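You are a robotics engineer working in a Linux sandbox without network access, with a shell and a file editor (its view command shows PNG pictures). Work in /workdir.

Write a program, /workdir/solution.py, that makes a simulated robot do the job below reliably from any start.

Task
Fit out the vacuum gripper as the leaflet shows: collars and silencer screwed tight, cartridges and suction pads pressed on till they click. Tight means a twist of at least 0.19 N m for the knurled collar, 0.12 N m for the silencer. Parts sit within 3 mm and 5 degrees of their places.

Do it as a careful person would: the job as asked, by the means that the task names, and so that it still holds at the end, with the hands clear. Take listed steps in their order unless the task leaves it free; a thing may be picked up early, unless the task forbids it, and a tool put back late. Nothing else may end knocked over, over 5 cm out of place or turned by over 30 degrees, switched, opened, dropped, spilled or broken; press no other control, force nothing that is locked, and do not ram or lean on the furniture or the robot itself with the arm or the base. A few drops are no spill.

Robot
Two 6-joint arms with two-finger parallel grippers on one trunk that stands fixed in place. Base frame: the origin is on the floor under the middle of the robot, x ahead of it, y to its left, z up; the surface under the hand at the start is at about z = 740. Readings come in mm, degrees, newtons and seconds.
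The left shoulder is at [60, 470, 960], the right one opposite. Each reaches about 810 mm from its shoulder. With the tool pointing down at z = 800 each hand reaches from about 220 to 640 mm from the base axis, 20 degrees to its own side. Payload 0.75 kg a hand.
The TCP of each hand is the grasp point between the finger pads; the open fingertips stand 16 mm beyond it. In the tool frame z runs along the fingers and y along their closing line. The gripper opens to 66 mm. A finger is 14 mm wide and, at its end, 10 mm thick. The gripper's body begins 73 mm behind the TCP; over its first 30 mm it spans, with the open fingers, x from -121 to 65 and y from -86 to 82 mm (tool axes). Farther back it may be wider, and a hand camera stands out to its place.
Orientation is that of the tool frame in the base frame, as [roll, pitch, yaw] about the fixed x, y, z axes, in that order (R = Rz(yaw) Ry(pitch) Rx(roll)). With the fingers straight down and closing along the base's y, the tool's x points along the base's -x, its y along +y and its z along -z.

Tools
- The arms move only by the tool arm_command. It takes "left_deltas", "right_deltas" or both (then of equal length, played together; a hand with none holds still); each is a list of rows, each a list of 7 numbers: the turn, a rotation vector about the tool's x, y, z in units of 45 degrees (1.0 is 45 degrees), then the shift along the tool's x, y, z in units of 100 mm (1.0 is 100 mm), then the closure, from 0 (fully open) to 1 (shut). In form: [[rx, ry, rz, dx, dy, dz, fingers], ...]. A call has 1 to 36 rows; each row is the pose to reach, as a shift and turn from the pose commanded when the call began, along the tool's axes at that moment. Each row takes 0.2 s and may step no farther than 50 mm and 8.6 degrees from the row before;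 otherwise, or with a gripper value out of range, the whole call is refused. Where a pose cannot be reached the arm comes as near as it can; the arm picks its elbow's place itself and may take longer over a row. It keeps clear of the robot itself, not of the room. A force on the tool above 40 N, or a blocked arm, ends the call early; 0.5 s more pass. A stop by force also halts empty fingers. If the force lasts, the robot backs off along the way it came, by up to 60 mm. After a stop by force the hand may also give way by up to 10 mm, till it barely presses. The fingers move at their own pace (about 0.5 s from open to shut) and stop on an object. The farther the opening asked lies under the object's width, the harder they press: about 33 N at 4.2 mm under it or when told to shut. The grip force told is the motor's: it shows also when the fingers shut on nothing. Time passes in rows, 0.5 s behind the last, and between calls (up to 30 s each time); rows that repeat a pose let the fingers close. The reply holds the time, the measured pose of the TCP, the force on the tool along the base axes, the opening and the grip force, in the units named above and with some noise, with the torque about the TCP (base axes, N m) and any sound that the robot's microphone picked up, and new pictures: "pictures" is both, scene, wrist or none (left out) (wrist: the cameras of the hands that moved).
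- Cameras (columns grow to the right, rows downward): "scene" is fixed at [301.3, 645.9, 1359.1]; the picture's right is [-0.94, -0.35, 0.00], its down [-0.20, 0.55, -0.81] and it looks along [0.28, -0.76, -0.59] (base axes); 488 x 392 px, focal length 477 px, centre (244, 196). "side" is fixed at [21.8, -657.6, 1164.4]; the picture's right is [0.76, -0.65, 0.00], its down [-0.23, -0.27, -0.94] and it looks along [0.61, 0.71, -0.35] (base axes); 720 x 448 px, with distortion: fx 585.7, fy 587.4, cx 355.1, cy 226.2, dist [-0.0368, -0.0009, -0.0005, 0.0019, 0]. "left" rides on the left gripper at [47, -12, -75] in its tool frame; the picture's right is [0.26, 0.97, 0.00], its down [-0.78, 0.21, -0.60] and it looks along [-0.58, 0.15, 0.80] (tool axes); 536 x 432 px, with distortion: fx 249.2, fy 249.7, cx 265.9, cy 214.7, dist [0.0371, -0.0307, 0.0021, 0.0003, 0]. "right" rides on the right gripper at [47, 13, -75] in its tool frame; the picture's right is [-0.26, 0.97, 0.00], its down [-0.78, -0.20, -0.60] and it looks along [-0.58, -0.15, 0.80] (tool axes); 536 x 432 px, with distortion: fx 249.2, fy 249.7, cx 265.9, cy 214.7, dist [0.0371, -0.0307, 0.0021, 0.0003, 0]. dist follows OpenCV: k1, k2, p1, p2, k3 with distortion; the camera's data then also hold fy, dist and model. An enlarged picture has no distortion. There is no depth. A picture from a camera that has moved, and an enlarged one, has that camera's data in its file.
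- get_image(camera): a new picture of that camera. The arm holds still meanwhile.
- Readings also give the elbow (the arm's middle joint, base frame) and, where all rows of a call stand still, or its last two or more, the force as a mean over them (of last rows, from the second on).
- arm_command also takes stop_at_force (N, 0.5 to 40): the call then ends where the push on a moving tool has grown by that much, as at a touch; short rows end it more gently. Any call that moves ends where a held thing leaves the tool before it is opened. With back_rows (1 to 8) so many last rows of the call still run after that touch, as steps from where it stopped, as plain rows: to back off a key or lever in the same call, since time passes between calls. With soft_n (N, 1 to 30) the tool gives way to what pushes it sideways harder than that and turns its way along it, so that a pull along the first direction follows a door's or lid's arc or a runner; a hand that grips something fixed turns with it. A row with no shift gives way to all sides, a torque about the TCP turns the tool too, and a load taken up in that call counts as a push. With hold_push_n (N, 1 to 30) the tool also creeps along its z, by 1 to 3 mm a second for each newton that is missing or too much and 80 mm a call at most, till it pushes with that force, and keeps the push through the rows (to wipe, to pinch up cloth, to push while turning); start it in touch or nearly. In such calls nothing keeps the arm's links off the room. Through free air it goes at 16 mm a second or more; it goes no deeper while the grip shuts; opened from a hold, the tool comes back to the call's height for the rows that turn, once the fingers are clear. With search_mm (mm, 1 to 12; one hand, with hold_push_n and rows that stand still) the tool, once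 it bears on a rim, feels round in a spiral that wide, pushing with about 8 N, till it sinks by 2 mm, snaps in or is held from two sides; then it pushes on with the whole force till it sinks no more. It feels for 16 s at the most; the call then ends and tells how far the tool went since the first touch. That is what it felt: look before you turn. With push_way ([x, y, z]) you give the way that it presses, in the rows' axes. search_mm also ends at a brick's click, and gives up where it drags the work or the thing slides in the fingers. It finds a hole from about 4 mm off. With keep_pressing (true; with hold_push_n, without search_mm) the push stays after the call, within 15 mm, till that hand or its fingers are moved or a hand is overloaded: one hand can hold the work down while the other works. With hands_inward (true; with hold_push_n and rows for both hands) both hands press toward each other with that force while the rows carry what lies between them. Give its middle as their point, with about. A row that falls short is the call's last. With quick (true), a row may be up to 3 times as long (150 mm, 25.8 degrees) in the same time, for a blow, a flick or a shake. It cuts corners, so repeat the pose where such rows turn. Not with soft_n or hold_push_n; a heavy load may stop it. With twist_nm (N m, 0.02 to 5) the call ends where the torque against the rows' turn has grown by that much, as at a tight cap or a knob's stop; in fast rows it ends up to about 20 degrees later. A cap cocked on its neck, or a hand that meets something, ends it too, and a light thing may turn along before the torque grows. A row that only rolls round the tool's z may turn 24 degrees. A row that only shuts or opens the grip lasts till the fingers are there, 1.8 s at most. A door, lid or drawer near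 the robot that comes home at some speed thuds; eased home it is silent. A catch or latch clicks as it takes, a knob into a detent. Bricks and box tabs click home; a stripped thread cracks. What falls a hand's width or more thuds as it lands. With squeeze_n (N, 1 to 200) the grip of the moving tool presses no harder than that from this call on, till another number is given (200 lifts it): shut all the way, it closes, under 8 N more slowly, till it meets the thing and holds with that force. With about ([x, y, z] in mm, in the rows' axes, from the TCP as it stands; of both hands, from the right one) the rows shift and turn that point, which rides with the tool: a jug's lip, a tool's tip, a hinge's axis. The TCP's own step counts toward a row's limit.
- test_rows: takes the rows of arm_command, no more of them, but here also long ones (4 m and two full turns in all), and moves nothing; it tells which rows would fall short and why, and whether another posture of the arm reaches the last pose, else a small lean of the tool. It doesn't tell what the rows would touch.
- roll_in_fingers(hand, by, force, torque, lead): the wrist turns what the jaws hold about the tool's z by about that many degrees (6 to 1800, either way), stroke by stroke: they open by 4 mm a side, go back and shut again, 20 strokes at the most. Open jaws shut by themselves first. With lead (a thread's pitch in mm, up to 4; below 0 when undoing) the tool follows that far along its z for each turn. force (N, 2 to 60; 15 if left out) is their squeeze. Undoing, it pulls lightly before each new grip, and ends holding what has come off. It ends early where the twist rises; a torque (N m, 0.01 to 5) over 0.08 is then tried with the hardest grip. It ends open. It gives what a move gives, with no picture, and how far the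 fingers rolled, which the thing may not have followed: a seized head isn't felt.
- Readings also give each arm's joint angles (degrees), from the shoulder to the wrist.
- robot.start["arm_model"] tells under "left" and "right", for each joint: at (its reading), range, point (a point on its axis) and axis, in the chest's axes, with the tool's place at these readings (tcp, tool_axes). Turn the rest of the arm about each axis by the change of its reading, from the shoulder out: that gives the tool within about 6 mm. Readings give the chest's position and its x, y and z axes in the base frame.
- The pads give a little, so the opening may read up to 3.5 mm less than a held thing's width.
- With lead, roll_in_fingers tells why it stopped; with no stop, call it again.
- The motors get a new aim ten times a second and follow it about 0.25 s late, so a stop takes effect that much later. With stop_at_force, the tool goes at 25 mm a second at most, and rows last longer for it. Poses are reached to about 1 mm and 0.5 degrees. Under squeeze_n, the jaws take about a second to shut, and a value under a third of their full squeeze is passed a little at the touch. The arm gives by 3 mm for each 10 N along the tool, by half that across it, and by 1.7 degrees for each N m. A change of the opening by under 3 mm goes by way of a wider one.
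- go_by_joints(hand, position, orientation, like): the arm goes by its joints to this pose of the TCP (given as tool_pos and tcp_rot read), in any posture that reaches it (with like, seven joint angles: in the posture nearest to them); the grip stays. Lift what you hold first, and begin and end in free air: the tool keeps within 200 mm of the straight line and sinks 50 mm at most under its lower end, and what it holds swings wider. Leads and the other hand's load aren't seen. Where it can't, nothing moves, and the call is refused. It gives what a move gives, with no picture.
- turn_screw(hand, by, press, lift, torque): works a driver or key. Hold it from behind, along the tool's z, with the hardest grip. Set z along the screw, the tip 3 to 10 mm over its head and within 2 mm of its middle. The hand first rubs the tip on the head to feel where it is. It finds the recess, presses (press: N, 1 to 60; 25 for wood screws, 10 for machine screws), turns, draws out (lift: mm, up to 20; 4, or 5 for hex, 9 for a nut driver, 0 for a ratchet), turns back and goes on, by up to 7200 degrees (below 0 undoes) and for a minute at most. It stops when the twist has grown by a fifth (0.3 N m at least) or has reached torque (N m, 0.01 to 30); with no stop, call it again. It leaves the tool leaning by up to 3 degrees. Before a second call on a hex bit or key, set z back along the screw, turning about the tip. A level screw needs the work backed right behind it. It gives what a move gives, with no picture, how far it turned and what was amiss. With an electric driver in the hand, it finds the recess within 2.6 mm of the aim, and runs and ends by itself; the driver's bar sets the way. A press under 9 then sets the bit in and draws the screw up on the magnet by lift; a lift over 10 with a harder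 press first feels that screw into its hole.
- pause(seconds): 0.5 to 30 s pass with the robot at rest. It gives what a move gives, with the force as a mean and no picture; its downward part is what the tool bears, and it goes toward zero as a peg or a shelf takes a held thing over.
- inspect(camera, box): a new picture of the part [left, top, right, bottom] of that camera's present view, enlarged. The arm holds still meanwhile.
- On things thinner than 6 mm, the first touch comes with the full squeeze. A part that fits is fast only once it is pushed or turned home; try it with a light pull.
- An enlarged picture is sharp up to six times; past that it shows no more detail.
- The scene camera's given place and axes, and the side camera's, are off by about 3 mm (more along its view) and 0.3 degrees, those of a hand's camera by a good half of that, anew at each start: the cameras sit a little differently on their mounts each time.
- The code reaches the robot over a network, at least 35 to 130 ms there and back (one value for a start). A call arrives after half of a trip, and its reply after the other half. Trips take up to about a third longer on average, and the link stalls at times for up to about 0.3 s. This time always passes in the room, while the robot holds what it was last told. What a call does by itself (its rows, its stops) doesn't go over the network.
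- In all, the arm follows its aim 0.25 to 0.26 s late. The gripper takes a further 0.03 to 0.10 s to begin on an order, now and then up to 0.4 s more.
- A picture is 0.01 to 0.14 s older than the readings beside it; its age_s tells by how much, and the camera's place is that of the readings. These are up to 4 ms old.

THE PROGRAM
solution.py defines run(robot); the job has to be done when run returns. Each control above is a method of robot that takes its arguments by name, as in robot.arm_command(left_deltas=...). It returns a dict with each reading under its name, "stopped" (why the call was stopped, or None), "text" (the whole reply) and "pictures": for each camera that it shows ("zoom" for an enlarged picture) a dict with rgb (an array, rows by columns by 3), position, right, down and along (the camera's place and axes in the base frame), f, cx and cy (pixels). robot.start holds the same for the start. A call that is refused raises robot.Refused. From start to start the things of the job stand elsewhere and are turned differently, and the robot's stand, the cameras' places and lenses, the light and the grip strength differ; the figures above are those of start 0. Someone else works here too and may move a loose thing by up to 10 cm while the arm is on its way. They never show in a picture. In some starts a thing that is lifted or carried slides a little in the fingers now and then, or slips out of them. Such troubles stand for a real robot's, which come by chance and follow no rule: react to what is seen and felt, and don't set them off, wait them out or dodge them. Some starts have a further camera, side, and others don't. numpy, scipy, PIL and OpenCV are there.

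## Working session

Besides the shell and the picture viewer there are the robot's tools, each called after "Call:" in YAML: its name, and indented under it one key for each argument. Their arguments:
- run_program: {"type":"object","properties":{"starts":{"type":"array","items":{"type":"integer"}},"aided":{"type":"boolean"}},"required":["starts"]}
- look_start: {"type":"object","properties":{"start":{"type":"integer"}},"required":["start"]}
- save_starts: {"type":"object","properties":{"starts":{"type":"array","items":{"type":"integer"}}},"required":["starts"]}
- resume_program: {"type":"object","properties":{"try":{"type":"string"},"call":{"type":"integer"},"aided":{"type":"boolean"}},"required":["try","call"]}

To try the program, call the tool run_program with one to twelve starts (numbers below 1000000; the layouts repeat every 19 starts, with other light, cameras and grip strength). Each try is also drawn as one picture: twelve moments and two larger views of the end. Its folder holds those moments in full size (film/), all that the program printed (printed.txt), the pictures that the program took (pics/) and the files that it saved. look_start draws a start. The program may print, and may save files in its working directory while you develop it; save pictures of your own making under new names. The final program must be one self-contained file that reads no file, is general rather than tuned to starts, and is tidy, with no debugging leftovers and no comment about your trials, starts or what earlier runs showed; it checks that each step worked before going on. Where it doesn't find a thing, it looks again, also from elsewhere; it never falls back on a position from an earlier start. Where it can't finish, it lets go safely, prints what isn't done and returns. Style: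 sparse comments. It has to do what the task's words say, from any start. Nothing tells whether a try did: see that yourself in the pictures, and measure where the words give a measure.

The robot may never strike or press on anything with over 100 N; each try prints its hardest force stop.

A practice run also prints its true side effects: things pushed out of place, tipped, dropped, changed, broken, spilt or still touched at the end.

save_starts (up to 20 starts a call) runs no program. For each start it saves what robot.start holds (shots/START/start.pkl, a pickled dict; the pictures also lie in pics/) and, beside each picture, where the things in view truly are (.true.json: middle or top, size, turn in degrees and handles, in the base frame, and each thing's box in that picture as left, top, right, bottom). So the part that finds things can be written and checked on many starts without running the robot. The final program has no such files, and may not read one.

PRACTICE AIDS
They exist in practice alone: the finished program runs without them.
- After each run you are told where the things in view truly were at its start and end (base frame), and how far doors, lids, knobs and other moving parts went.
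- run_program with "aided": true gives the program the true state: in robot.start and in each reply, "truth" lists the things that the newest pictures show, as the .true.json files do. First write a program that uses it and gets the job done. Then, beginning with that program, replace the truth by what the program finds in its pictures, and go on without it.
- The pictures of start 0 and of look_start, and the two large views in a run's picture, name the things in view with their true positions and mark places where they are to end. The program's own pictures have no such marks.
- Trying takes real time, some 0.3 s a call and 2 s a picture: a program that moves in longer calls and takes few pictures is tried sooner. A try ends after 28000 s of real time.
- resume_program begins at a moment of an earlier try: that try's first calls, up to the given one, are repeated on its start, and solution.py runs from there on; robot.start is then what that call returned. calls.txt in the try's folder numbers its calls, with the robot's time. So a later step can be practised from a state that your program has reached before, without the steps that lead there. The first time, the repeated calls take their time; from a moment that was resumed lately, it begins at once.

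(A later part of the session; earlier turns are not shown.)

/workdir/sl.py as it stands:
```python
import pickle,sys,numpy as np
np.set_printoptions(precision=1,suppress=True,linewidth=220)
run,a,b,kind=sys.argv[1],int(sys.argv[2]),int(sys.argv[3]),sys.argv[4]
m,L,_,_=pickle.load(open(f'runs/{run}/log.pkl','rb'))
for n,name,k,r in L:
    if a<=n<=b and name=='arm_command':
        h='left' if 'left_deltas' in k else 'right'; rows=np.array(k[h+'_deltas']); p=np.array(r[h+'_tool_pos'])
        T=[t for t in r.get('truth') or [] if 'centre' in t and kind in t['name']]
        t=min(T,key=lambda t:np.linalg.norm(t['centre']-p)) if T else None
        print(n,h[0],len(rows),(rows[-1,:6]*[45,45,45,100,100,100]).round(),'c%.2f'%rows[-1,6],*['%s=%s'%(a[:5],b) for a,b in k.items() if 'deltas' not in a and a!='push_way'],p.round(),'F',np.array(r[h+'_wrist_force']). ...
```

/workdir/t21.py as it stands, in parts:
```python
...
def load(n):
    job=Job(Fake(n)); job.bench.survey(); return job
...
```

```bash
cd /workdir && sed -n '/===== silencer/,/===== filter/p' runs/019_start11/out.txt | grep -v " look " | cut -c1-210 | head -90; python3 sl.py 019_start11 30 48 silencer
```

```text
#14 t45 ===== silencer (0, 0)
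#14 t45 route 0.3s right None
#17 t59 PICK right silencer [ 605.5 -180.7  758. ] tilt 27
#21 t63   lower 2 calls [-0.5 -1.   2.8] F 1.7
#23 t65   lower 2 calls [0.2 0.7 0.6] F 2.4
#24 t66   held o 18.4 [-1.5  0.  -1.1]
#28 t70   lift 4 calls [-0.7 -1.1 22.5] o 18.4
#28 t70 INSERT silencer (0, 0) tilt 27
#30 t74   grip 0.62 n39 [-0.2 -0.  -0.4] [ 0.  -0.9] o 18.4 true silencer [508.0, 21.0, 868.0] d[-4.7  0.1 -0.5] yaw 99.0 tilt 1
#32 t77   grip 0.57 n40 [-0.  -0.  -0.1] [ 0.1 -0.1] o 18.4 true silencer [509.0, 20.0, 844.0] d[-4.   1.1 -0.1] yaw 99.0 tilt 1
#38 t83   lower 6 calls [-0.5  0.5  2.7] F 1.6
#40 t85   sink 2 calls [-0.8 -0.  -3. ] F 8.2
#42 t87   grip 0.60 n40 [-0.4 -0.1  0.1] [-0.3 -1.8] o 18.4 true silencer [510.0, 20.0, 827.0] d[-4.4  0.7 -1.1] yaw 99.0 tilt 0
#42 t87   entered True [ 0.4  0.3 -1.9]
#44 t89   sink 2 calls [0.9 0.9 0.3] F 13.4
#48 t93   gauge 0.08 n64 z-2.7 lean [0. 0.] home -8 true spacer s [563.0, 128.0, 765.0] d[ 48.4 108.4 -62.3] yaw 58.0 tilt 0
#48 t93 TROUBLE the silencer is not seen in its place ['deliver', 'check']
#53 t99   lift 3 calls [-1.5 -0.2 25.9] o 34.6
#56 t107 boards moved [array([-1. ,  2.6,  0.3]), array([-0.2,  0.1, -0.1])]
#56 t107 SEARCH silencer [514.6  19.6 801.3]
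#57 t107   sightings [(np.float64(0.72), [382.0, 58.0, 750.0], 0), (np.float64(0.65), [440.0, 27.0, 750.0], 0), (np.float64(0.31), [521.0, -137.0, 806.0], -1), (np.float64(0.25), [552.0, 17.0, 758.0], 0)]
#57 t107   found [382.2  57.6 750. ] [ 0.9 -0.5  0. ] None [([400.0, 46.0, 750.0], 91)]
#57 t107 route 0.1s left None
#59 t116 PICK left silencer [381.8  57.7 750. ] tilt 21
#63 t121   lower 2 calls [-0.6  1.2 -0.6] F 1.3
#67 t125   lower 4 calls [0.  0.1 0.1] F 1.2
#68 t126 TROUBLE the fingers did not close on the silencer ['fetch', 'grasp', 'pinch']
#74 t131   lift 4 calls [ 2.8 -0.  28.7] o 0.2
#78 t140 boards moved [array([-1.2,  1.4,  0.6]), array([ 0.2, -0.3,  0.4])]
#78 t140 SEARCH silencer [381.5  58.1 750. ]
#79 t140   sightings [(np.float64(0.73), [397.0, 59.0, 750.0], 0), (np.float64(0.63), [435.0, 6.0, 750.0], 0), (np.float64(0.51), [410.0, 47.0, 792.0], -1), (np.float64(0.45), [402.0, 58.0, 792.0], -1)]
#79 t140   found [397.1  59.5 750. ] [ 0.6 -0.8  0. ] None [([408.0, 39.0, 750.0], 91)]
#79 t140 route 0.1s left None
#81 t149 PICK left silencer [396.8  60.2 750. ] tilt 21
#84 t153   lower 1 calls [-0.3 -0.3 -1.1] F 1.4
#89 t158   lower 5 calls [ 0.1 -0.   0.7] F 1.9
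#90 t159   held o 18.2 [1. 0. 3.]
#94 t163   lift 4 calls [-0.8  1.2 21.7] o 18.2
#94 t163 INSERT silencer (0, 0) tilt 21
#96 t168   grip 0.62 n27 [-0.4 -0.2  0.4] [-0.1  0. ] o 17.8 true silencer [528.0, 2.0, 849.0] d[-6.1  2.8 -0.1] yaw 43.0 tilt 90
#98 t171   grip 0.54 n30 [3.2 0.1 0.5] [ 0.3 22.6] o 17.6 true silencer [526.0, 11.0, 819.0] d[-5.6  1.1  0.1] yaw 48.0 tilt 84
#109 t182   lower 11 calls [-0.3  0.4 -0.7] F 8.8
#109 t182   sink 0 calls [ 0.3 -0.4  4.2] F 8.8
#109 t182   entered False [ 0.3 -0.4  4.2]
#110 t199 SEEK tool's z of: [150.0, -230.0] | the left tool went since the first touch: [-0.5, 1.7, 0.0] | chest position: [-0.0, 0.1, 959.2] | chest axes: [[1.0, 0.0, 0.0003], [0.0, 1.0, -0.0001], [-0.0003, 0.
#110 t199   entered False [-0.4  0.9  4.3]
#116 t206   lift 5 calls [-1.4  0.9 13.2] o 17.6
#117 t206   grip 0.51 n30 [-0.5  0.1 -0.3] [0.4 4. ] o 17.6 true silencer [525.0, 2.0, 829.0] d[-5.6  1.3 -1.2] yaw 45.0 tilt 91
#118 t209 !! None stopped in row 9 (left hand): the force on the tool passed its limit at 44 N (the readings are from after the stop); the commanded pose is now the measured one
#118 t209 TROUBLE stopped in row 9 (left hand): the force on the tool passed its limit at 44 N (the readings are from after the stop); the commanded pose is now the measured one ['deliver', 'insert', 'line', 'd
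#122 t213   lift 3 calls [ 0.   0.4 25.1] o 17.6
#124 t215 INSERT silencer (0, 0) tilt 21
#125 t220 !! thud stopped in row 21 (left hand): the held thing left the tool; the commanded pose is now the measured one
#125 t220 TROUBLE stopped in row 21 (left hand): the held thing left the tool; the commanded pose is now the measured one ['deliver', 'insert', 'bring', 'travel', 'drive', 'play']
#129 t228 boards moved [array([-0. ,  2.3,  0.4]), array([-0.2,  1.5, -0.3])]
#129 t228 SEARCH silencer [511.9  23.2 943.4]
#130 t228   sightings [(np.float64(0.79), [575.0, -46.0, 750.0], 0), (np.float64(0.78), [574.0, 19.0, 750.0], 0), (np.float64(0.41), [570.0, 6.0, 792.0], -1), (np.float64(0.24), [508.0, 70.0, 804.0], 1)]
#130 t228   found [575.3 -46.2 750. ] [-0.  1.  0.] None [([570.0, -20.0, 750.0], 91)]
#130 t228 TROUBLE no way to bring a silencer ['fetch', 'route']
#132 t246 TROUBLE no way to bring a silencer ['fetch', 'route']
#134 t261 TROUBLE no way to bring a silencer ['fetch', 'route']
#136 t275 TROUBLE no way to bring a silencer ['fetch', 'route']
#136 t275 done False
#136 t275 ===== ejector (0, 44)
#136 t275 route 7.3s right None
#138 t303 PICK right ejector [ 614.9 -133.5  750. ] tilt 36
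#142 t307   lower 2 calls [-0.7  0.6 -1.1] F 2.0
#145 t310   lower 3 calls [ 0.3  0.6 -0.5] F 2.7
#146 t311   held o 19.3 [-0.6 -0.   0.2]
#150 t315   lift 4 calls [-0.6  0.2 23.7] o 19.3
#150 t315 INSERT ejector (0, 44) tilt 36
#152 t320   grip 0.66 n60 [ 0.2 -0.3  0.5] [ 0.4 -0.7] o 19.2 true ejector  [507.0, 67.0, 864.0] d[-5.8 -0.6  0. ] yaw 98.0 tilt 0
#154 t322   grip 0.66 n60 [-0.3 -0.2  0.2] [ 0.3 -0.9] o 19.2 true ejector  [510.0, 60.0, 837.0] d[-5.6 -1.   0.2] yaw 98.0 tilt 1
#159 t328   lower 5 calls [ 0.2 -0.7  4.1] F 1.2
#161 t330   sink 2 calls [ 1.1  0.9 -1.5] F 5.6
#163 t331   grip 0.70 n60 [-0.1 -0.   0.2] [ 0.2 -0.1] o 19.4 true ejector  [509.0, 63.0, 823.0] d[-6.5 -1.  -0.1] yaw 98.0 tilt 1
#163 t331   entered False [ 1.3  0.6 -1.9]
#164 t335 SEEK .0, 0.0001], [-0.0002, -0.0001, 1.0]] | stops so far: 1, the hardest at 44 N | stopped in row 3 (right hand): it sank and bears again, or is held from two sides; the commanded pose is now the mea
#164 t335 !! None stopped in row 3 (right hand): it sank and bears again, or is held from two sides; the commanded pose is now the measured one
#166 t336   grip 0.63 n59 [-0.1 -0.   0.2] [0.1 0.4] o 19.3 true ejector  [510.0, 64.0, 814.0] d[-6.7 -0.9 -0. ] yaw 98.0 tilt 1
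#166 t336   entered False [  2.3   1.6 -11. ]
#171 t342 !! None stopped in row 2 (right hand): the force on the tool passed its limit at 40 N (the readings are from after the stop); the commanded pose is now the measured one
#171 t342 TROUBLE stopped in row 2 (right hand): the force on the tool passed its limit at 40 N (the readings are from after the stop); the commanded pose is now the measured one ['deliver', 'insert', 'lift', '
#175 t346   lift 2 calls [ 1.3  1.  34.4] o 19.3
#176 t347 INSERT ejector (0, 44) tilt 36
#178 t350   grip 0.66 n59 [-0.2 -0.   0.3] [-0.1 -0.6] o 19.3 true ejector  [509.0, 65.0, 873.0] d[-6.3 -0.4  1. ] yaw 97.0 tilt 2
#180 t352   grip 0.67 n59 [-0.1  0.  -0.1] [ 0.  -0.7] o 19.3 true ejector  [508.0, 63.0, 838.0] d[-6.4 -0.4  0.7] yaw 98.0 tilt 2
#188 t360   lower 8 calls [0.1 0.5 1.8] F 0.8
#194 t366   sink 6 calls [ 1.7 -0.2 -3.2] F 6.1
#196 t368   grip 0.69 n58 [-0.1 -0.   0.1] [ 0.  -0.2] o 19.3 true ejector  [509.0, 63.0, 824.0] d[-6.5 -0.8  0.7] yaw 98.0 tilt 2
30 r 1 [0. 0. 0. 0. 0. 0.] c1.00 pictu=wrist [504.  17. 878.] F [0. 1. 2.] o 18.4 g32 ([508, 21, 868], 99, 1)  
31 r 4 [-1.  2.  0.  7. -3. 19.] c1.00 [505.  17. 856.] F [-5. -6.  1.] o 18.4 g33 ([509, 20, 844], 99, 1)  
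32 r 1 [0. 0. 0. 0. 0. 0.] c1.00 pictu=wrist [504.  17. 855.] F [-8. -8. -0.] o 18.4 g33 ([509, 20, 844], 99, 1)  
33 r 2 [ 0. -0.  0.  1. -0.  8.] c1.00 [507.  19. 846.] F [2. 1. 1.] o 18.4 g33 ([511, 22, 836], 99, 1)  
34 r 2 [ 0.  1.  0.  3. -1.  1.] c1.00 [507.  18. 846.] F [-1. -1.  1.] o 18.4 g33 ([511, 21, 835], 99, 1)  
35 r 2 [ 0.  0.  0.  1. -1.  1.] c1.00 [509.  16. 846.] F [-4. -5.  2.] o 18.4 g33 ([512, 19, 834], 99, 2)  
36 r 2 [-0.  0. -0.  1.  2.  1.] c1.00 [509.  16. 845.] F [2. 1. 1.] o 18.4 g33 ([512, 19, 834], 99, 2)  
37 r 2 [-0. -0. -0.  0.  1.  0.] c1.00 [507.  15. 842.] F [1. 2. 1.] o 18.4 g33 ([511, 19, 832], 99, 2)  
38 r 2 [-0. -1. -0. -2.  0.  0.] c1.00 [507.  15. 842.] F [-4. -4.  2.] o 18.4 g33 ([511, 20, 831], 99, 2)  
39 r 2 [-0.  0. -0.  3.  1.  6.] c1.00 [506.  17. 838.] F [-3. -3.  2.] o 18.4 g33 ([510, 21, 828], 99, 2)  
40 r 2 [ 0.  0.  0.  1. -2.  3.] c1.00 [506.  16. 837.] F [-4. -6.  8.] o 18.4 g33 ([510, 20, 827], 99, 0)  
41 r 2 [  0.  -1.  -0.  -7.   2. -13.] c1.00 [506.  16. 838.] F [-5. -6. -6.] o 18.4 g33 ([510, 20, 827], 99, 0)  
42 r 1 [0. 0. 0. 0. 0. 0.] c1.00 pictu=wrist [507.  16. 839.] F [-5. -5. -1.] o 18.4 g33 ([510, 20, 827], 99, 0)  
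43 r 2 [ 0.  1. -0.  8.  0. 12.] c1.00 [506.  16. 838.] F [-10. -12.   6.] o 18.4 g33 ([510, 20, 827], 99, 0)  
44 r 2 [ 0.  0. -0.  2.  0.  3.] c1.00 [506.  16. 838.] F [-3. -3. 13.] o 18.4 g33 ([510, 20, 827], 99, 0)  
45 r 2 [ -0.  -1.   0. -11.  -0. -15.] c1.00 [507.  17. 840.] F [-3. -2. -0.] o 18.4 g32 ([511, 21, 830], 99, 1)  
46 r 1 [0. 0. 0. 0. 0. 0.] c0.48 [508.  19. 840.] F [5. 4. 1.] o 34.6 g0 ([433, 39, 768], 35, 138)  
47 r 6 [  0.  -2.   0. -27.  -0. -51.] c0.48 [508.  20. 879.] F [ 2.  2. -4.] o 34.6 g0 ([400, 46, 750], 61, 91)  
48 r 1 [0. 0. 0. 0. 0. 0.] c0.48 pictu=wrist [509.  19. 880.] F [ 2.  2. -3.] o 34.6 g0 ([400, 46, 750], 61, 91)  
```

```bash
cd /workdir && grep -E "TROUBLE|done False|=====" runs/019_start11/out.txt | cut -c1-200 | tail -n +10 | head -50
```

```text
#136 t275 done False
#136 t275 ===== ejector (0, 44)
#171 t342 TROUBLE stopped in row 2 (right hand): the force on the tool passed its limit at 40 N (the readings are from after the stop); the commanded pose is now the measured one ['deliver', 'insert',
#224 t401 TROUBLE stopped in row 1 (right hand): the force on the tool passed its limit at 40 N (the readings are from after the stop); the commanded pose is now the measured one ['deliver', 'insert',
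#268 t459 ===== filter (0, -44)
#311 t517 ===== sleeve (50, 88)
#342 t562 ===== sleeve (-50, 88)
#367 t614 TROUBLE stopped in row 2 (left hand): the force on the tool passed its limit at 46 N (the readings are from after the stop); the commanded pose is now the measured one ['deliver', 'press', '
#392 t640 ===== sleeve (50, -88)
#396 t674 TROUBLE the left hand met something ['fetch', 'grasp', 'pinch', 'lower']
#408 t710 TROUBLE the left hand met something ['fetch', 'grasp', 'pinch', 'lower']
#419 t745 TROUBLE the left hand met something ['fetch', 'grasp', 'pinch', 'lower']
#430 t780 TROUBLE the left hand met something ['fetch', 'grasp', 'pinch', 'lower']
#442 t818 TROUBLE the left hand met something ['fetch', 'grasp', 'pinch', 'lower']
#454 t855 TROUBLE the left hand met something ['fetch', 'grasp', 'pinch', 'lower']
#466 t891 TROUBLE the left hand met something ['fetch', 'grasp', 'pinch', 'lower']
#477 t926 TROUBLE the left hand met something ['fetch', 'grasp', 'pinch', 'lower']
#477 t926 done False
#477 t926 ===== sleeve (-50, -88)
#511 t987 ===== collar (50, 88)
#627 t1187 ===== collar (-50, 88)
#720 t1340 ===== collar (50, -88)
#720 t1340 done False
#720 t1340 ===== collar (-50, -88)
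#835 t1551 ===== large pad (50, 88)
#899 t1647 ===== large pad (-50, 88)
#936 t1704 ===== small pad (50, -88)
#936 t1704 done False
#936 t1704 ===== small pad (-50, -88)
```

```bash
cd /workdir && sed -n '/===== sleeve (-50, 88)/,/#420/p' runs/019_start11/out.txt | cut -c1-190 | head -40; python3 sl.py 019_start11 360 368 sleeve;  python3 sl.py 019_start11 393 397 sleeve
```

```text
#342 t562 ===== sleeve (-50, 88)
#342 t562 route 0.5s left None
#344 t568  look 0.71 n976 [-0.  -0.2  0.9] [-0.   0.1 -0. ] sleeve 0.78 frame 0.77 sleeve board 0.85 pad board 0.48 silencer 0.75
#344 t568 PICK left sleeve [519.9 157.2 754. ] tilt 6
#346 t571  look 0.73 n798 [0.8 0.6 0.1] [ 0.1 -0.   0.1] sleeve 0.73 frame 0.77 sleeve board 0.91 pad board 0.49 silencer 0.82
#348 t573   lower 2 calls [0.2 0.5 1.1] F 0.1
#350 t575   lower 2 calls [-0.3  0.6  1.4] F 1.7
#351 t576   held o 17.5 [ 0.4 -0.  -1.5]
#355 t580   lift 4 calls [-1.   0.8 23.2] o 17.5
#355 t580 INSERT sleeve (-50, 88) tilt 6
#357 t585  look 0.66 n584 [ 0.  -0.3 -0.6] [ 0.4  0.4 -0.1] collar 0.65 frame 0.56 sleeve board 0.76 pad board 0.58
#357 t585   grip 0.71 n33 [-0.2 -0.  -0.5] [-0.  -0.7] o 17.5 true spacer s [459.0, 106.0, 903.0] d[-4.4  0.9 -0.3] yaw 128.0 tilt 0
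#359 t587  look 0.67 n485 [-0.1  0.2  0.1] [-0.1  0.   0. ] ejector 0.67 frame 0.52 sleeve board 0.77 pad board 0.73
#359 t587   grip 0.70 n33 [ 0.1 -0.  -0.2] [ 0.1 -0.2] o 17.5 true spacer s [459.0, 108.0, 876.0] d[-4.4  0.7 -1. ] yaw 128.0 tilt 0
#361 t590   lower 2 calls [-0.2 -0.1 -0.1] F 1.9
#364 t592   sink 3 calls [-1.2  1.8 -7. ] F 0.9
#365 t593  look 0.67 n433 [-0.6  0.2 -0.5] [ 0.1 -0.  -0. ] ejector 0.74 frame 0.51 sleeve board 0.75 pad board 0.80
#365 t593   grip 0.72 n33 [ 0.1 -0.1  0. ] [-0.   0.3] o 17.5 true spacer s [459.0, 109.0, 856.0] d[-4.3 -0.1 -0.1] yaw 128.0 tilt 2
#365 t593   entered False [-1.5  1.7 -6.9]
#366 t613 SEEK e left tool went since the first touch: [0.0, -0.9, -0.7] | chest position: [0.2, -0.0, 959.2] | chest axes: [[1.0, 0.0, 0.0002], [0.0, 1.0, 0.0], [-0.0002, 0.0, 1.0]] | stops
#366 t613   entered True [ -0.2  -0.8 -48.7]
#366 t613   sink 0 calls [-0.2 -0.8 -0.7] F 12.3
#367 t614 !! None stopped in row 2 (left hand): the force on the tool passed its limit at 46 N (the readings are from after the stop); the commanded pose is now the measured one
#367 t614 TROUBLE stopped in row 2 (left hand): the force on the tool passed its limit at 46 N (the readings are from after the stop); the commanded pose is now the measured one ['deliver', 
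#370 t617   lift 2 calls [ 0.4  0.1 29.1] o 16.4
#372 t620 INSERT sleeve (-50, 88) tilt 6
#374 t622  look 0.67 n645 [ 0.6 -0.7  0.7] [-0.   0.2  0. ] collar 0.64 frame 0.59 sleeve board 0.79 pad board 0.62
#374 t622   grip 0.60 n31 [ 0.2  0.1 -1. ] [ 0.4 -3. ] o 16.4 true spacer s [459.0, 109.0, 914.0] d[-6.6  2.8  1.7] yaw 116.0 tilt 0
#376 t624  look 0.66 n471 [-0.7 -0.1  0.1] [-0.  0. -0.] ejector 0.76 frame 0.51 sleeve board 0.76 pad board 0.65
#376 t624   grip 0.62 n31 [-0.   0.1 -0.5] [ 0.2 -0.5] o 16.4 true spacer s [458.0, 110.0, 879.0] d[-6.3  2.1  1.8] yaw 116.0 tilt 4
#380 t628   lower 4 calls [-0.5  0.4  0.2] F 0.1
#384 t632   sink 4 calls [ 1.  -0.8 -7.2] F 0.9
#384 t632   entered True [ 1.  -0.8 -7.2]
#388 t636   sink 4 calls [ 1.1 -1.6 15.6] F 10.9
#392 t640  look 0.65 n499 [1. 0. 0.] [0.  0.1 0.1] sleeve 0.37 frame 0.64 sleeve board 0.73 silencer 0.75
#392 t640   gauge 0.65 n45 z0.6 lean [-0.  -0.1] home 0 true spacer s [460.0, 108.0, 815.0] d[-4.6  0.4 -0.6] yaw 115.0 tilt 0
#392 t640 done True
#392 t640 ===== sleeve (50, -88)
#392 t640 route 23.2s left [404.5 -25.4 740. ]
#394 t671  look 0.66 n547 [0.9 0.5 0.7] [ 0.  -0.2  0.5] sleeve 0.69 frame 0.70 sleeve board 0.92 pad board 0.31
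360 l 2 [-0.  0. -0. -1.  1.  8.] c1.00 [465. 110. 877.] F [-0.  0.  2.] o 17.5 g33 ([461, 107, 869], 128, 0)  
361 l 2 [-0.  0. -0.  1.  0.  2.] c1.00 [465. 110. 875.] F [0. 0. 2.] o 17.5 g33 ([460, 108, 866], 128, 1)  
362 l 2 [ 0. -0.  0. -1. -0.  3.] c1.00 [464. 110. 872.] F [-2.  2.  2.] o 17.5 g32 ([460, 108, 863], 128, 1)  
363 l 2 [-0.  0.  0.  1. -0.  4.] c1.00 [465. 111. 870.] F [ 0. -0.  2.] o 17.5 g33 ([461, 108, 861], 128, 1)  
364 l 2 [-0.  0.  0.  1. -2.  2.] c1.00 [463. 112. 864.] F [-4.  6.  1.] o 17.5 g33 ([459, 109, 856], 128, 2)  
365 l 1 [0. 0. 0. 0. 0. 0.] c1.00 pictu=wrist [463. 112. 864.] F [-5.  4.  1.] o 17.5 g33 ([459, 109, 856], 128, 2)  
366 l 3 [0. 0. 0. 0. 0. 0.] c1.00 hold_=7 searc=4 [464. 109. 822.] F [-3.  6. 12.] o 16.5 g33 ([459, 108, 815], 118, 1)  
367 l 2 [-0. -1. -2.  0. -1. 37.] c1.00 [467. 107. 820.] F [-3.  2. -1.] o 16.4 g33 ([460, 108, 815], 118, 0)  e is now the measured one
368 l 1 [0. 0. 0. 0. 0. 0.] c1.00 [467. 107. 820.] F [-3.  3. -0.] o 16.4 g33 ([460, 108, 815], 118, 0)  
393 l 19 [ 17. -27.  51. -58.  77.  61.] c0.50 [561. 136. 832.] F [ 1. -0.  2.] o 32.5 g0 ([560, 108, 815], 51, 0)  
394 l 1 [0. 0. 0. 0. 0. 0.] c0.50 pictu=wrist [561. 136. 832.] F [1. 1. 2.] o 32.5 g0 ([560, 108, 815], 51, 0)  
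395 l 3 [ 0.  3.  0.  9.  2. 29.] c0.50 [562. 137. 810.] F [-22.  14.  18.] o 29.9 g0 ([560, 108, 815], 51, 0)  
396 l 1 [0. 0. 0. 0. 0. 0.] c0.50 pictu=wrist [562. 138. 810.] F [-23.  15.  20.] o 29.8 g0 ([560, 108, 815], 51, 0)  
397 l 2 [ -0.  -1.   1.  -3.   1. -20.] c0.50 [561. 139. 811.] F [ 2. -0.  5.] o 31.3 g0 ([560, 108, 815], 51, 0)  
```

```bash
cd /workdir && grep -n "=====" runs/019_start15/out.txt | head -12; awk '/===== sleeve \(-50, -88\)/,/===== collar \(-50, 88\)/' runs/019_start15/out.txt | grep -v " look " | cut -c1-190 | head -30; grep -B25 "#490 t602 done False" runs/019_start15/out.txt | cut -c1-200
```

```text
7:#14 t46 ===== silencer (0, 0)
47:#90 t171 ===== ejector (0, 44)
253:#490 t602 ===== filter (0, -44)
276:#525 t642 ===== sleeve (50, 88)
297:#566 t690 ===== sleeve (-50, 88)
318:#600 t737 ===== sleeve (50, -88)
339:#645 t799 ===== sleeve (-50, -88)
360:#683 t853 ===== collar (50, 88)
404:#782 t1016 ===== collar (-50, 88)
451:#896 t1203 ===== collar (50, -88)
514:#1015 t1454 ===== collar (-50, -88)
558:#1106 t1627 ===== large pad (50, 88)
#645 t799 ===== sleeve (-50, -88)
#645 t799 route 7.5s right None
#647 t813 PICK right sleeve [451.4  99.4 754. ] tilt 33
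#655 t821   lower 6 calls [-0.8  0.5  0.8] F -4.3
#658 t824   lower 3 calls [-0.   0.7  0.1] F 3.0
#659 t825   held o 17.4 [ 1.4 -0.   0.2]
#662 t828   lift 3 calls [ 1.7  1.2 26. ] o 17.4
#662 t828 INSERT sleeve (-50, -88) tilt 33
#664 t834   grip 0.75 n47 [-1.6 -0.1 -0.3] [-0.5  1. ] o 17.4 true spacer s [310.0, -217.0, 904.0] d[ 1.9 -3.7  0.5] yaw 57.0 tilt 3
#666 t836   grip 0.71 n47 [-0.2 -0.1  0.4] [-0.3  0.3] o 17.4 true spacer s [311.0, -218.0, 877.0] d[ 1.6 -4.4  0.2] yaw 57.0 tilt 1
#668 t838   lower 2 calls [ 0.1  0.3 -0.5] F 1.6
#672 t842   sink 4 calls [ 0.7  0.5 -7.9] F 1.3
#672 t842   entered True [ 0.7  0.5 -7.9]
#679 t849   sink 7 calls [ 0.2 -0.1 -0.8] F 14.9
#683 t853   gauge 0.70 n48 z0.0 lean [-0.1  0.1] home 0 true spacer s [310.0, -217.0, 815.0] d[ 1.6 -3.2 -0. ] yaw 62.0 tilt 0
#683 t853 done True
#683 t853 ===== collar (50, 88)
#683 t853 route 4.4s right None
#685 t865 PICK right collar [286.9  32.3 754. ] tilt 0
#693 t873   lower 6 calls [0.1 0.1 0.5] F -3.2
#698 t878   lower 5 calls [-0.2 -0.6  3. ] F 1.4
#699 t878   held o 22.2 [ 0.6 -0.  -3. ]
#702 t881   lift 3 calls [-1.4 -1.6 21.8] o 22.2
#702 t881 INSERT collar (50, 88) tilt 0
#704 t885   grip 0.70 n32 [0.1 0.1 0.6] [0.2 0.8] o 22.1 true knurled  [411.0, -42.0, 893.0] d[ 3.1 -3.9 -1.4] yaw 74.0 tilt 1
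#706 t887   grip 0.69 n32 [-0.   0.1  0.1] [ 0.1 -0.3] o 22.1 true knurled  [409.0, -42.0, 872.0] d[ 2.6 -4.2 -1.4] yaw 74.0 tilt 2
#710 t891   lower 4 calls [-0.4  0.3  5.2] F 0.2
#712 t893   sink 2 calls [-0.1 -0.3 -8.6] F 0.5
#712 t893   entered True [-0.1 -0.3 -8.6]
#714 t895   sink 2 calls [-0.4 -0.7  0.6] F 7.7
#436 t545   held o 19.6 [0.2 0.  0.4]
#442 t551   sink 6 calls [0.5 1.3 3.1] F 27.1
#442 t551   sink 0 calls [0.5 1.3 3.1] F 27.1
#446 t555  look 0.69 n694 [0.1 0.  0.2] [ 0.2 -0.1  0. ] ejector 0.70 frame 0.68 sleeve board 0.77 pad board 0.59
#446 t555   gauge 0.86 n69 z-11.7 lean [0.1 0.9] home -16 true ejector  [361.0, -85.0, 810.0] d[ 3.  -3.7 -3.3] yaw 132.0 tilt 3
#448 t558  look 0.72 n795 [ 0.1  0.1 -0.1] [-0.1 -0.  -0.1] ejector 0.85 frame 0.68 sleeve board 0.75 pad board 0.73
#448 t558 PICK right ejector [357.9 -81.7 792.3] tilt 0
#450 t561  look 0.71 n700 [-0.2 -0.4 -0.6] [-0.2  0.1 -0. ] ejector 0.80 frame 0.69 sleeve board 0.78 pad board 0.57
#452 t563   lower 2 calls [0.2 0.4 0.2] F 2.6
#460 t570   lower 8 calls [-0.2 -0.5  2.6] F -2.7
#461 t571   held o 19.5 [ 0.6  0.  -2.6]
#467 t577   sink 6 calls [1.3 1.  3.9] F 27.7
#467 t577   sink 0 calls [1.3 1.  3.9] F 27.7
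#471 t582  look 0.69 n693 [ 0.1 -0.   0.4] [ 0.2 -0.1  0.1] ejector 0.71 frame 0.67 sleeve board 0.78 pad board 0.61
#471 t582   gauge 0.85 n69 z-11.6 lean [0.1 0.9] home -16 true ejector  [361.0, -85.0, 810.0] d[ 3.  -3.7 -3.4] yaw 132.0 tilt 3
#473 t585  look 0.72 n793 [ 0.3  0.1 -0.3] [-0.1 -0.  -0.1] ejector 0.82 frame 0.68 sleeve board 0.76 pad board 0.74
#473 t585 PICK right ejector [357.9 -81.7 792.4] tilt 0
#475 t587  look 0.71 n701 [ 0.2 -0.1  0.2] [-0.1  0.1  0. ] ejector 0.82 frame 0.69 sleeve board 0.78 pad board 0.57
#477 t589   lower 2 calls [-0.1  0.7 -0.1] F 1.5
#479 t591   lower 2 calls [-0.4  0.3 -1.1] F 2.0
#480 t592   held o 19.7 [-0.1  0.   1.1]
#486 t598   sink 6 calls [1.7 0.2 4. ] F 27.3
#486 t598   sink 0 calls [1.7 0.2 4. ] F 27.3
#490 t602  look 0.71 n703 [ 0.1 -0.4  0.1] [ 0.1 -0.   0. ] ejector 0.76 frame 0.70 sleeve board 0.78 pad board 0.61
#490 t602   gauge 0.86 n69 z-11.7 lean [0.1 0.8] home -16 true ejector  [361.0, -85.0, 810.0] d[ 3.  -3.6 -3.3] yaw 132.0 tilt 3
#490 t602 done False
```

```bash
cd /workdir && python3 - <<'E'
import pickle,numpy as np
m,L,_,_=pickle.load(open('runs/019_start15/log.pkl','rb'))
last=None
for n,name,k,r in L:
    T=[t for t in r.get('truth') or [] if 'centre' in t and 'collar' in t['name'] and t['centre'][2]<800 and abs(t['centre'][0]-345)<25 and abs(t['centre'][1]-32)<25]
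    if T:
        cur=(tuple(T[0]['centre']),T[0]['tilt'])
        if cur!=last: print(n,cur)
        last=cur
E
sed -n '/===== ejector/,/#140/p' runs/019_start15/out.txt | cut -c1-170 | head -24
```

```text
1 ((345.0, 32.0, 760.0), 0)
626 ((344.0, 32.0, 760.0), 0)
901 ((351.0, 34.0, 767.0), 64)
902 ((353.0, 35.0, 766.0), 85)
903 ((353.0, 35.0, 766.0), 86)
904 ((353.0, 35.0, 766.0), 87)
905 ((353.0, 34.0, 766.0), 89)
906 ((352.0, 33.0, 767.0), 80)
907 ((350.0, 31.0, 767.0), 71)
908 ((352.0, 34.0, 766.0), 90)
909 ((351.0, 34.0, 766.0), 90)
910 ((352.0, 34.0, 766.0), 90)
#90 t171 ===== ejector (0, 44)
#90 t171 route 0.3s right None
#92 t176  look 0.76 n288 [0.7 0.8 0. ] [-0.1 -0.   0.2] ejector 0.75 frame 0.48 pad board 0.79
#92 t176 PICK right ejector [ 488.  -245.8  750. ] tilt 0
#94 t178  look 0.73 n264 [-0.1 -0.2 -0.5] [-0.1  0.1 -0. ] ejector 0.73 frame 0.56 pad board 0.72
#96 t180   lower 2 calls [1.1 0.9 0.9] F 1.9
#99 t183   lower 3 calls [ 0.7 -0.1  0.3] F 1.3
#100 t184   held o 19.5 [-1.6  0.  -2. ]
#103 t187   lift 3 calls [ 0.7  0.7 24.3] o 19.5
#103 t187 INSERT ejector (0, 44) tilt 0
#105 t191  look 0.71 n629 [ 0.  -0.3  0.5] [-0.   0.1 -0. ] silencer 0.60 frame 0.71 sleeve board 0.77 pad board 0.65
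#105 t191   grip 0.76 n44 [ 1.2  0.1 -0.3] [ 0.6 -1.1] o 19.5 true ejector  [359.0, -86.0, 863.0] d[ 3.1 -4.1 -1.5] yaw 137.0 tilt 1
#107 t193  look 0.68 n551 [ 0.8 -0.1  0.5] [ 0.1 -0.1 -0. ] silencer 0.55 frame 0.67 sleeve board 0.74
#107 t193   grip 0.80 n44 [ 0.2  0.  -0.4] [ 0.2 -0.1] o 19.5 true ejector  [363.0, -84.0, 837.0] d[ 3.1 -3.4 -2.7] yaw 137.0 tilt 1
#111 t197   lower 4 calls [-0.5 -0.4  0.3] F 1.1
#113 t199   sink 2 calls [ 1.  -0.3  0.1] F 7.3
#113 t199   entered False [ 1.  -0.3  0.1]
#114 t203 SEEK .9] | chest axes: [[1.0, 0.0, 0.0001], [0.0, 1.0, 0.0], [-0.0001, 0.0, 1.0]] | stopped in row 3 (right hand): it sank and bears again, or is held from two 
#114 t203 !! None stopped in row 3 (right hand): it sank and bears again, or is held from two sides; the commanded pose is now the measured one
#114 t203   entered True [ 0.5 -1.  -9.3]
#119 t208 !! snap None
#119 t208   sink 5 calls [1.4 0.2 3.6] F 13.7
#119 t208   sink 0 calls [1.4 0.2 3.6] F 13.7
#123 t212  look 0.66 n712 [-0.3  0.2  0.3] [ 0.1 -0.1  0.1] ejector 0.67 frame 0.63 sleeve board 0.74 pad board 0.61
```

```bash
cd /workdir && for s in 0 3 10; do echo "-- $s"; sed -n '/===== silencer/,/===== ejector/p' runs/019_start$s/out.txt | grep -E "roll|gauge|screwed|entered" | cut -c1-140 | head -24; done; grep -B12 -A22 "TROUBLE the right hand met" runs/019_start10/out.txt | grep -v " look " | cut -c1-170
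```

```text
-- 0
#46 t91   entered True [-0.1  0.  -2.7]
#52 t98   gauge 0.76 n64 z-3.6 lean [-0.1 -0. ] home -8 true silencer [510.0, 20.0, 827.0] d[-0.6  1.5  0.6] yaw 105.0 tilt 0
#57 t115   gauge 0.56 n63 z-3.0 lean [0.1 0.2] home -8 true silencer [510.0, 20.0, 827.0] d[-0.7  1.4 -0. ] yaw 105.0 tilt 0
#64 t123   roll 4..18 (0.068,) STOP tw 0.01 o 18.8 19.6 F -0.1
#70 t134   roll -45..15 (0.17,) STOP tw 0.00 o 20.6 18.7 F 0.6
#74 t145   roll -45..29 (0.17,) STOP tw -0.03 o 20.3 19.0 F 1.2
#76 t148 screwed True tilt 17
#78 t150   gauge 0.62 n64 z-2.3 lean [0.1 0.2] home -8 true silencer [510.0, 20.0, 826.0] d[-0.7  1.4 -1.7] yaw -55.0 tilt 0
#82 t154   gauge 0.59 n63 z-2.8 lean [0.1 0.2] home -8 true silencer [510.0, 20.0, 826.0] d[-0.7  1.4 -1.2] yaw -55.0 tilt 0
#89 t162   roll 4..32 (0.068,) STOP tw -0.06 o 18.9 19.8 F 0.7
#93 t174   roll -45..44 (0.17,)  tw 0.13 o 20.7 19.5 F 1.4
#97 t186   roll -140..140 (0.068,)  tw 0.03 o 20.4 20.4 F 1.0
#101 t197   roll -140..140 (0.068,)  tw 0.05 o 19.5 19.6 F 0.2
#106 t210   roll -140..57 (0.068,) STOP tw -0.09 o 19.7 19.3 F 2.8
#116 t224   roll -46..-23 (0.17,) STOP tw -0.29 o 19.2 19.2 F 1.6
#120 t229   roll -45..-39 (0.17,) STOP tw -0.08 o 19.9 19.3 F -0.2
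#122 t231 screwed True tilt 17
#124 t233   gauge 0.64 n64 z-6.3 lean [-0.   0.2] home -8 true silencer [510.0, 20.0, 822.0] d[-0.6  1.4 -1.7] yaw 105.0 tilt 0
-- 3
#46 t92   entered True [ 0.3  0.1 -2.9]
#51 t98   gauge 0.76 n64 z-3.7 lean [-0. -0.] home -8 true silencer [510.0, 20.0, 827.0] d[-1.9 -9.5  0.7] yaw 85.0 tilt 0
#56 t116   gauge 0.70 n63 z-2.6 lean [-0.1  0.2] home -8 true silencer [510.0, 20.0, 827.0] d[-1.9 -9.6 -0.4] yaw 85.0 tilt 0
#64 t125   roll 0..21 (0.068,) STOP tw -0.05 o 18.7 19.3 F 2.1
#70 t140   roll -45..44 (0.17,)  tw 0.17 o 20.1 20.0 F 0.0
#80 t157   roll -139..140 (0.068,)  tw 0.02 o 20.2 19.9 F -5.4
#87 t174   roll -140..140 (0.068,)  tw 0.02 o 20.1 19.8 F 6.6
#92 t188   roll -140..140 (0.068,)  tw 0.03 o 20.4 20.4 F 4.6
#96 t197   roll -140..-66 (0.068,) STOP tw -0.15 o 20.0 20.9 F -0.1
#100 t204   roll -45..-21 (0.17,) STOP tw -0.30 o 20.0 18.9 F 0.5
#104 t208   roll -45..-42 (0.17,) STOP tw -0.24 o 19.7 19.5 F 1.3
#106 t210 screwed True tilt 14
#108 t213   gauge 0.64 n63 z-6.4 lean [-0.2  0.2] home -8 true silencer [510.0, 20.0, 822.0] d[-1.9 -9.6 -1.6] yaw 85.0 tilt 0
-- 10
#43 t86   entered False [ 2.2  1.4 -3.1]
#47 t107   entered True [ 0.9  0.2 -4.7]
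#58 t119   gauge 0.72 n49 z-3.0 lean [-0.1  0.1] home -8 true silencer [510.0, 20.0, 827.0] d[-0.7  4.2 -0. ] yaw 92.0 tilt 1
#63 t137   gauge 0.75 n64 z-3.4 lean [-0.1  0.2] home -8 true silencer [510.0, 20.0, 827.0] d[-0.7  4.1  0.4] yaw 92.0 tilt 0
#71 t146   roll -1..50 (0.068,) STOP tw 0.05 o 18.9 19.1 F 5.4
#78 t162   roll -45..44 (0.17,)  tw 0.12 o 20.6 20.2 F 7.3
#82 t174   roll -139..139 (0.068,)  tw 0.03 o 20.4 20.2 F 1.2
#90 t190   roll -140..140 (0.068,)  tw -0.02 o 20.4 20.5 F 0.6
#95 t202   roll -140..32 (0.068,) STOP tw -0.06 o 20.6 20.0 F 0.7
#99 t214   roll -46..44 (0.17,)  tw 0.09 o 20.1 20.2 F 0.2
#107 t227   roll -139..-31 (0.068,) STOP tw -0.25 o 20.6 19.8 F 0.4
#112 t236   roll -47..-24 (0.17,) STOP tw -0.31 o 20.4 19.5 F -0.2
#117 t246   roll -45..0 (0.17,) STOP tw -0.19 o 20.2 18.7 F 0.1
#119 t249 screwed True tilt 16
#121 t251   gauge 0.69 n63 z-6.3 lean [-0.2  0.4] home -8 true silencer [510.0, 20.0, 822.0] d[-0.6  4.  -1.7] yaw -11.0 tilt 0
#863 t1536 !! snap None
#863 t1536   sink 4 calls [ 0.9 -0.5  0.6] F 6.6
#865 t1537   sink 2 calls [ 0.9 -0.5 -1.4] F 15.4
#869 t1543   gauge 0.82 n76 z35.4 lean [ 1.  -0.6] home 36 true large su [560.0, 108.0, 858.0] d[-1.   4.4  0.6] yaw 179.0 tilt 2
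#869 t1543 done True
#869 t1543 ===== large pad (-50, 88)
#869 t1543 route 3.2s right None
#872 t1559 PICK right large pad [ 518.4 -214.7  754. ] tilt 39
#881 t1568   lower 7 calls [-0.6  0.1  1.7] F -3.7
#884 t1571 TROUBLE the right hand met something ['fetch', 'grasp', 'pinch', 'lower']
#890 t1577   lift 3 calls [-3.  -1.4 22.9] o 56.3
#891 t1579 route 3.3s right None
#893 t1586 PICK right large pad [ 518.2 -214.7  754. ] tilt 39
#897 t1590   lower 2 calls [ 0.2  0.1 -0.2] F 1.5
#903 t1597   lower 6 calls [-0.6 -0.4  0.7] F 2.4
#904 t1598   held o 39.9 [ 0.1  0.  -0.9]
#907 t1601   lift 3 calls [-2.6 -1.5 20.7] o 39.9
#907 t1601 INSERT large pad (-50, 88) tilt 39
#909 t1606   grip 0.40 n80 [-0.3 -0.1 -0. ] [-2.2  1.4] o 39.9 true large su [458.0, 109.0, 905.0] d[0.1 2.7 1.6] yaw 128.0 tilt 3
#911 t1608   grip 0.69 n83 [-0.2 -1.  -0.1] [-5.3  0.5] o 39.9 true large su [462.0, 104.0, 879.0] d[-0.8  2.8  1.1] yaw 128.0 tilt 6
#915 t1612   lower 4 calls [-0.6  0.   6. ] F 1.1
#917 t1614   sink 2 calls [ 0.1 -0.4 -6.3] F 3.1
#917 t1614   entered True [ 0.1 -0.4 -6.3]
#925 t1622 !! snap None
#925 t1622   sink 8 calls [ 0.2 -0.2 -2. ] F 9.2
#926 t1623   sink 1 calls [ 0.2 -0.2 -2. ] F 14.0
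#930 t1627   gauge 0.79 n88 z35.3 lean [ 3.1 -2.3] home 36 true large su [461.0, 107.0, 858.0] d[-0.7  3.9  0.8] yaw 128.0 tilt 5
```

```bash
cd /workdir && python3 sl.py 019_start10 42 121 silencer | awk '{print}' | grep -E "twist|search|squee" | cut -c1-190 | head -50
```

```text
70 l 1 [0. 0. 0. 0. 0. 0.] c1.00 squee=18 [506.  25. 851.] F [ 3. -3. -0.] o 18.9 g17 ([510, 20, 827], 92, 0)  
71 l 10 [  0.  -0. 141.   0.  -0.  -0.] c1.00 twist=0.068 [504.  25. 852.] F [ 6. -6.  5.] o 19.1 g17 ([508, 19, 828], 42, 9)  e is now the measured one
73 l 5 [ -0.   0. -95.   0.   0.   0.] c0.52 twist=5.0 [505.  24. 854.] F [-7.  7. -0.] o 31.9 g0 ([510, 20, 827], -8, 0)  
77 l 1 [0. 0. 0. 0. 0. 0.] c1.00 squee=200 [508.  22. 853.] F [-7.  6. -1.] o 20.6 g23 ([510, 20, 827], -8, 0)  
78 l 31 [ 0. -0. 90.  0. -0. -0.] c1.00 twist=0.17 [508.  24. 853.] F [ 7. -6.  7.] o 20.2 g22 ([510, 20, 826], -101, 0)  
80 l 9 [  0.  -0. 175.   0.  -0.  -0.] c0.52 twist=5.0 [508.  24. 854.] F [-2.  2.  0.] o 32.4 g0 ([510, 20, 826], -101, 0)  
81 l 1 [0. 0. 0. 0. 0. 0.] c1.00 squee=18 [508.  24. 854.] F [ 5. -4.  1.] o 20.4 g17 ([510, 20, 826], -99, 0)  
82 l 19 [ -0.   0. -81.   0.   0.  -0.] c1.00 twist=0.068 [508.  23. 855.] F [-5.  4.  1.] o 20.2 g16 ([510, 20, 825], -30, 0)  
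84 l 13 [ 0. -0. 81.  0. -0.  0.] c0.52 twist=5.0 [508.  22. 855.] F [-5.  6. -0.] o 32.1 g0 ([510, 20, 825], -30, 0)  
89 l 1 [0. 0. 0. 0. 0. 0.] c1.00 squee=18 [509.  24. 851.] F [ 7. -6.  2.] o 20.4 g18 ([510, 20, 825], -29, 0)  
90 l 19 [ -0.   0. -80.   0.   0.  -0.] c1.00 twist=0.068 [508.  24. 853.] F [-2.  1.  1.] o 20.5 g16 ([510, 20, 824], 30, 0)  
92 l 13 [ 0. -0. 80.  0. -0.  0.] c0.52 twist=5.0 [506.  25. 846.] F [ 6. -5. -1.] o 32.1 g0 ([510, 20, 824], 30, 0)  
94 l 1 [0. 0. 0. 0. 0. 0.] c1.00 squee=18 [507.  22. 851.] F [-4.  4.  0.] o 20.6 g18 ([510, 20, 824], 31, 0)  
95 l 19 [ -0.   0. -80.   0.   0.  -0.] c1.00 twist=0.068 [508.  24. 851.] F [-4.  5.  1.] o 20.0 g16 ([510, 20, 823], -155, 0)  e is now the measured one
97 l 4 [ -0.   0. -77.   0.   0.   0.] c0.52 twist=5.0 [508.  24. 851.] F [-3.  3. -1.] o 31.8 g0 ([510, 20, 823], -155, 0)  
98 l 1 [0. 0. 0. 0. 0. 0.] c1.00 squee=200 [508.  23. 853.] F [-7.  8.  0.] o 20.1 g23 ([510, 20, 823], -156, 0)  
99 l 31 [ 0. -0. 90.  0. -0. -0.] c1.00 twist=0.17 [508.  24. 851.] F [-5.  2.  0.] o 20.2 g23 ([510, 20, 823], 116, 0)  
101 l 9 [  0.  -0. 176.   0.  -0.  -0.] c0.52 twist=5.0 [509.  24. 850.] F [ 5. -5.  1.] o 32.0 g0 ([510, 20, 823], 116, 0)  
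106 l 1 [0. 0. 0. 0. 0. 0.] c1.00 squee=18 [509.  24. 849.] F [ 7. -8.  4.] o 20.6 g18 ([510, 20, 823], 120, 0)  
107 l 19 [ -0.   0. -81.   0.   0.  -0.] c1.00 twist=0.068 [508.  23. 853.] F [-4.  4.  0.] o 19.8 g16 ([510, 20, 822], 1, 0)  e is now the measured one
109 l 1 [ -0.   0. -14.   0.   0.  -0.] c0.52 twist=5.0 [508.  23. 852.] F [-4.  4. -1.] o 31.7 g0 ([510, 20, 822], 1, 0)  
111 l 1 [0. 0. 0. 0. 0. 0.] c1.00 squee=200 [506.  23. 848.] F [-2.  3. -0.] o 20.4 g23 ([510, 20, 822], 1, 0)  
112 l 31 [ 0. -0. 92.  0. -0. -0.] c1.00 twist=0.17 [505.  25. 848.] F [-3.  4. -0.] o 19.5 g23 ([510, 20, 822], -6, 0)  e is now the measured one
114 l 1 [ -0.   0. -18.   0.   0.  -0.] c0.52 twist=5.0 [505.  23. 849.] F [ 1. -3.  1.] o 31.3 g0 ([510, 20, 822], -7, 0)  
116 l 1 [0. 0. 0. 0. 0. 0.] c1.00 squee=200 [507.  24. 850.] F [ 1. -1.  2.] o 20.2 g22 ([510, 20, 822], -7, 0)  
117 l 30 [ 0. -0. 90.  0. -0. -0.] c1.00 twist=0.17 [507.  24. 851.] F [-3.  3.  0.] o 18.7 g23 ([510, 20, 822], -11, 0)  e is now the measured one
119 l 1 [-0.  0. -0.  0.  0.  0.] c0.52 twist=5.0 [509.  24. 854.] F [-6.  5.  0.] o 31.8 g0 ([510, 20, 822], -11, 0)  
```

```bash
cd /workdir && python3 sl.py 019_start15 897 903 collar | cut -c1-170; sed -n '/===== collar (50, -88)/,/#903/p' runs/019_start15/out.txt | cut -c1-170 | head; ls runs/019_start15/pics | awk -F_ '$1>=895 && $1<=903' | head; ls runs/019_start15/f09*.jpg | head -4; ls runs/019_start15/f089*.jpg
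```

```text
897 l 35 [  -7.   10. -123.  728.  196. -175.] c0.44 [ 182.  694. 1039.] F [2. 3. 2.] o 37.3 g0 ([342, 92, 760], 92, 0)  
898 r 36 [   0.   -2. -162.  391.  553.   52.] c0.41 [422. -60. 974.] F [-8. -9. -3.] o 39.3 g0 ([410, -42, 832], 64, 0)  
899 r 10 [   0.    0.  -19. -114.   55.  150.] c0.41 [341.  33. 826.] F [1. 2. 2.] o 39.3 g0 ([344, 32, 760], 92, 0)  
900 r 1 [-0.  0. -0.  0.  0.  0.] c0.41 pictu=wrist [341.  33. 824.] F [2. 2. 3.] o 39.3 g0 ([344, 32, 760], 92, 0)  
901 r 3 [-2.  0. -1.  2.  3. 51.] c0.41 [345.  27. 776.] F [-2. -3.  2.] o 39.9 g2 ([351, 34, 767], 110, 64)  
902 r 1 [0. 0. 0. 0. 0. 0.] c0.41 pictu=wrist [342.  27. 772.] F [2. 2. 1.] o 39.5 g1 ([353, 35, 766], 118, 85)  
903 l 1 [-0. -0. -0.  0.  0.  0.] c0.44 [ 182.  692. 1037.] F [2. 2. 0.] o 37.3 g0 ([342, 92, 760], 92, 0)  
#896 t1203 ===== collar (50, -88)
#896 t1203 route 0.5s right None
#900 t1223  look 0.67 n241 [-0.  -0.8  0.5] [-0.1 -0.4 -0.6] collar 0.57 frame 0.69 sleeve board 0.76
#900 t1223 PICK right collar [341.6  34.6 754. ] tilt 0
#902 t1226  look 0.58 n199 [-0.3  0.3 -0.1] [0.3 0.  0. ] collar 0.19 sleeve board 0.76
#902 t1226 TROUBLE the collar is not where it was ['fetch', 'grasp', 'pinch', 'see']
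#910 t1233   lift 6 calls [-1.   0.2 25.4] o 39.2
#914 t1245 boards moved [array([-0.5, -1.2, -0.5]), array([-0.9,  1. , -0.2])]
#914 t1245 SEARCH collar [341.1  33.8 754. ]
#915 t1245   sightings [(np.float64(0.6), [349.0, 38.0, 754.0], 1), (np.float64(0.49), [353.0, 32.0, 766.0], 0), (np.float64(0.48), [344.0, 36.0, 766.0], 0), (np.float64(
runs/019_start15/f0900.jpg
runs/019_start15/f0902.jpg
runs/019_start15/f0918.jpg
runs/019_start15/f0935.jpg
runs/019_start15/f0896.jpg
```

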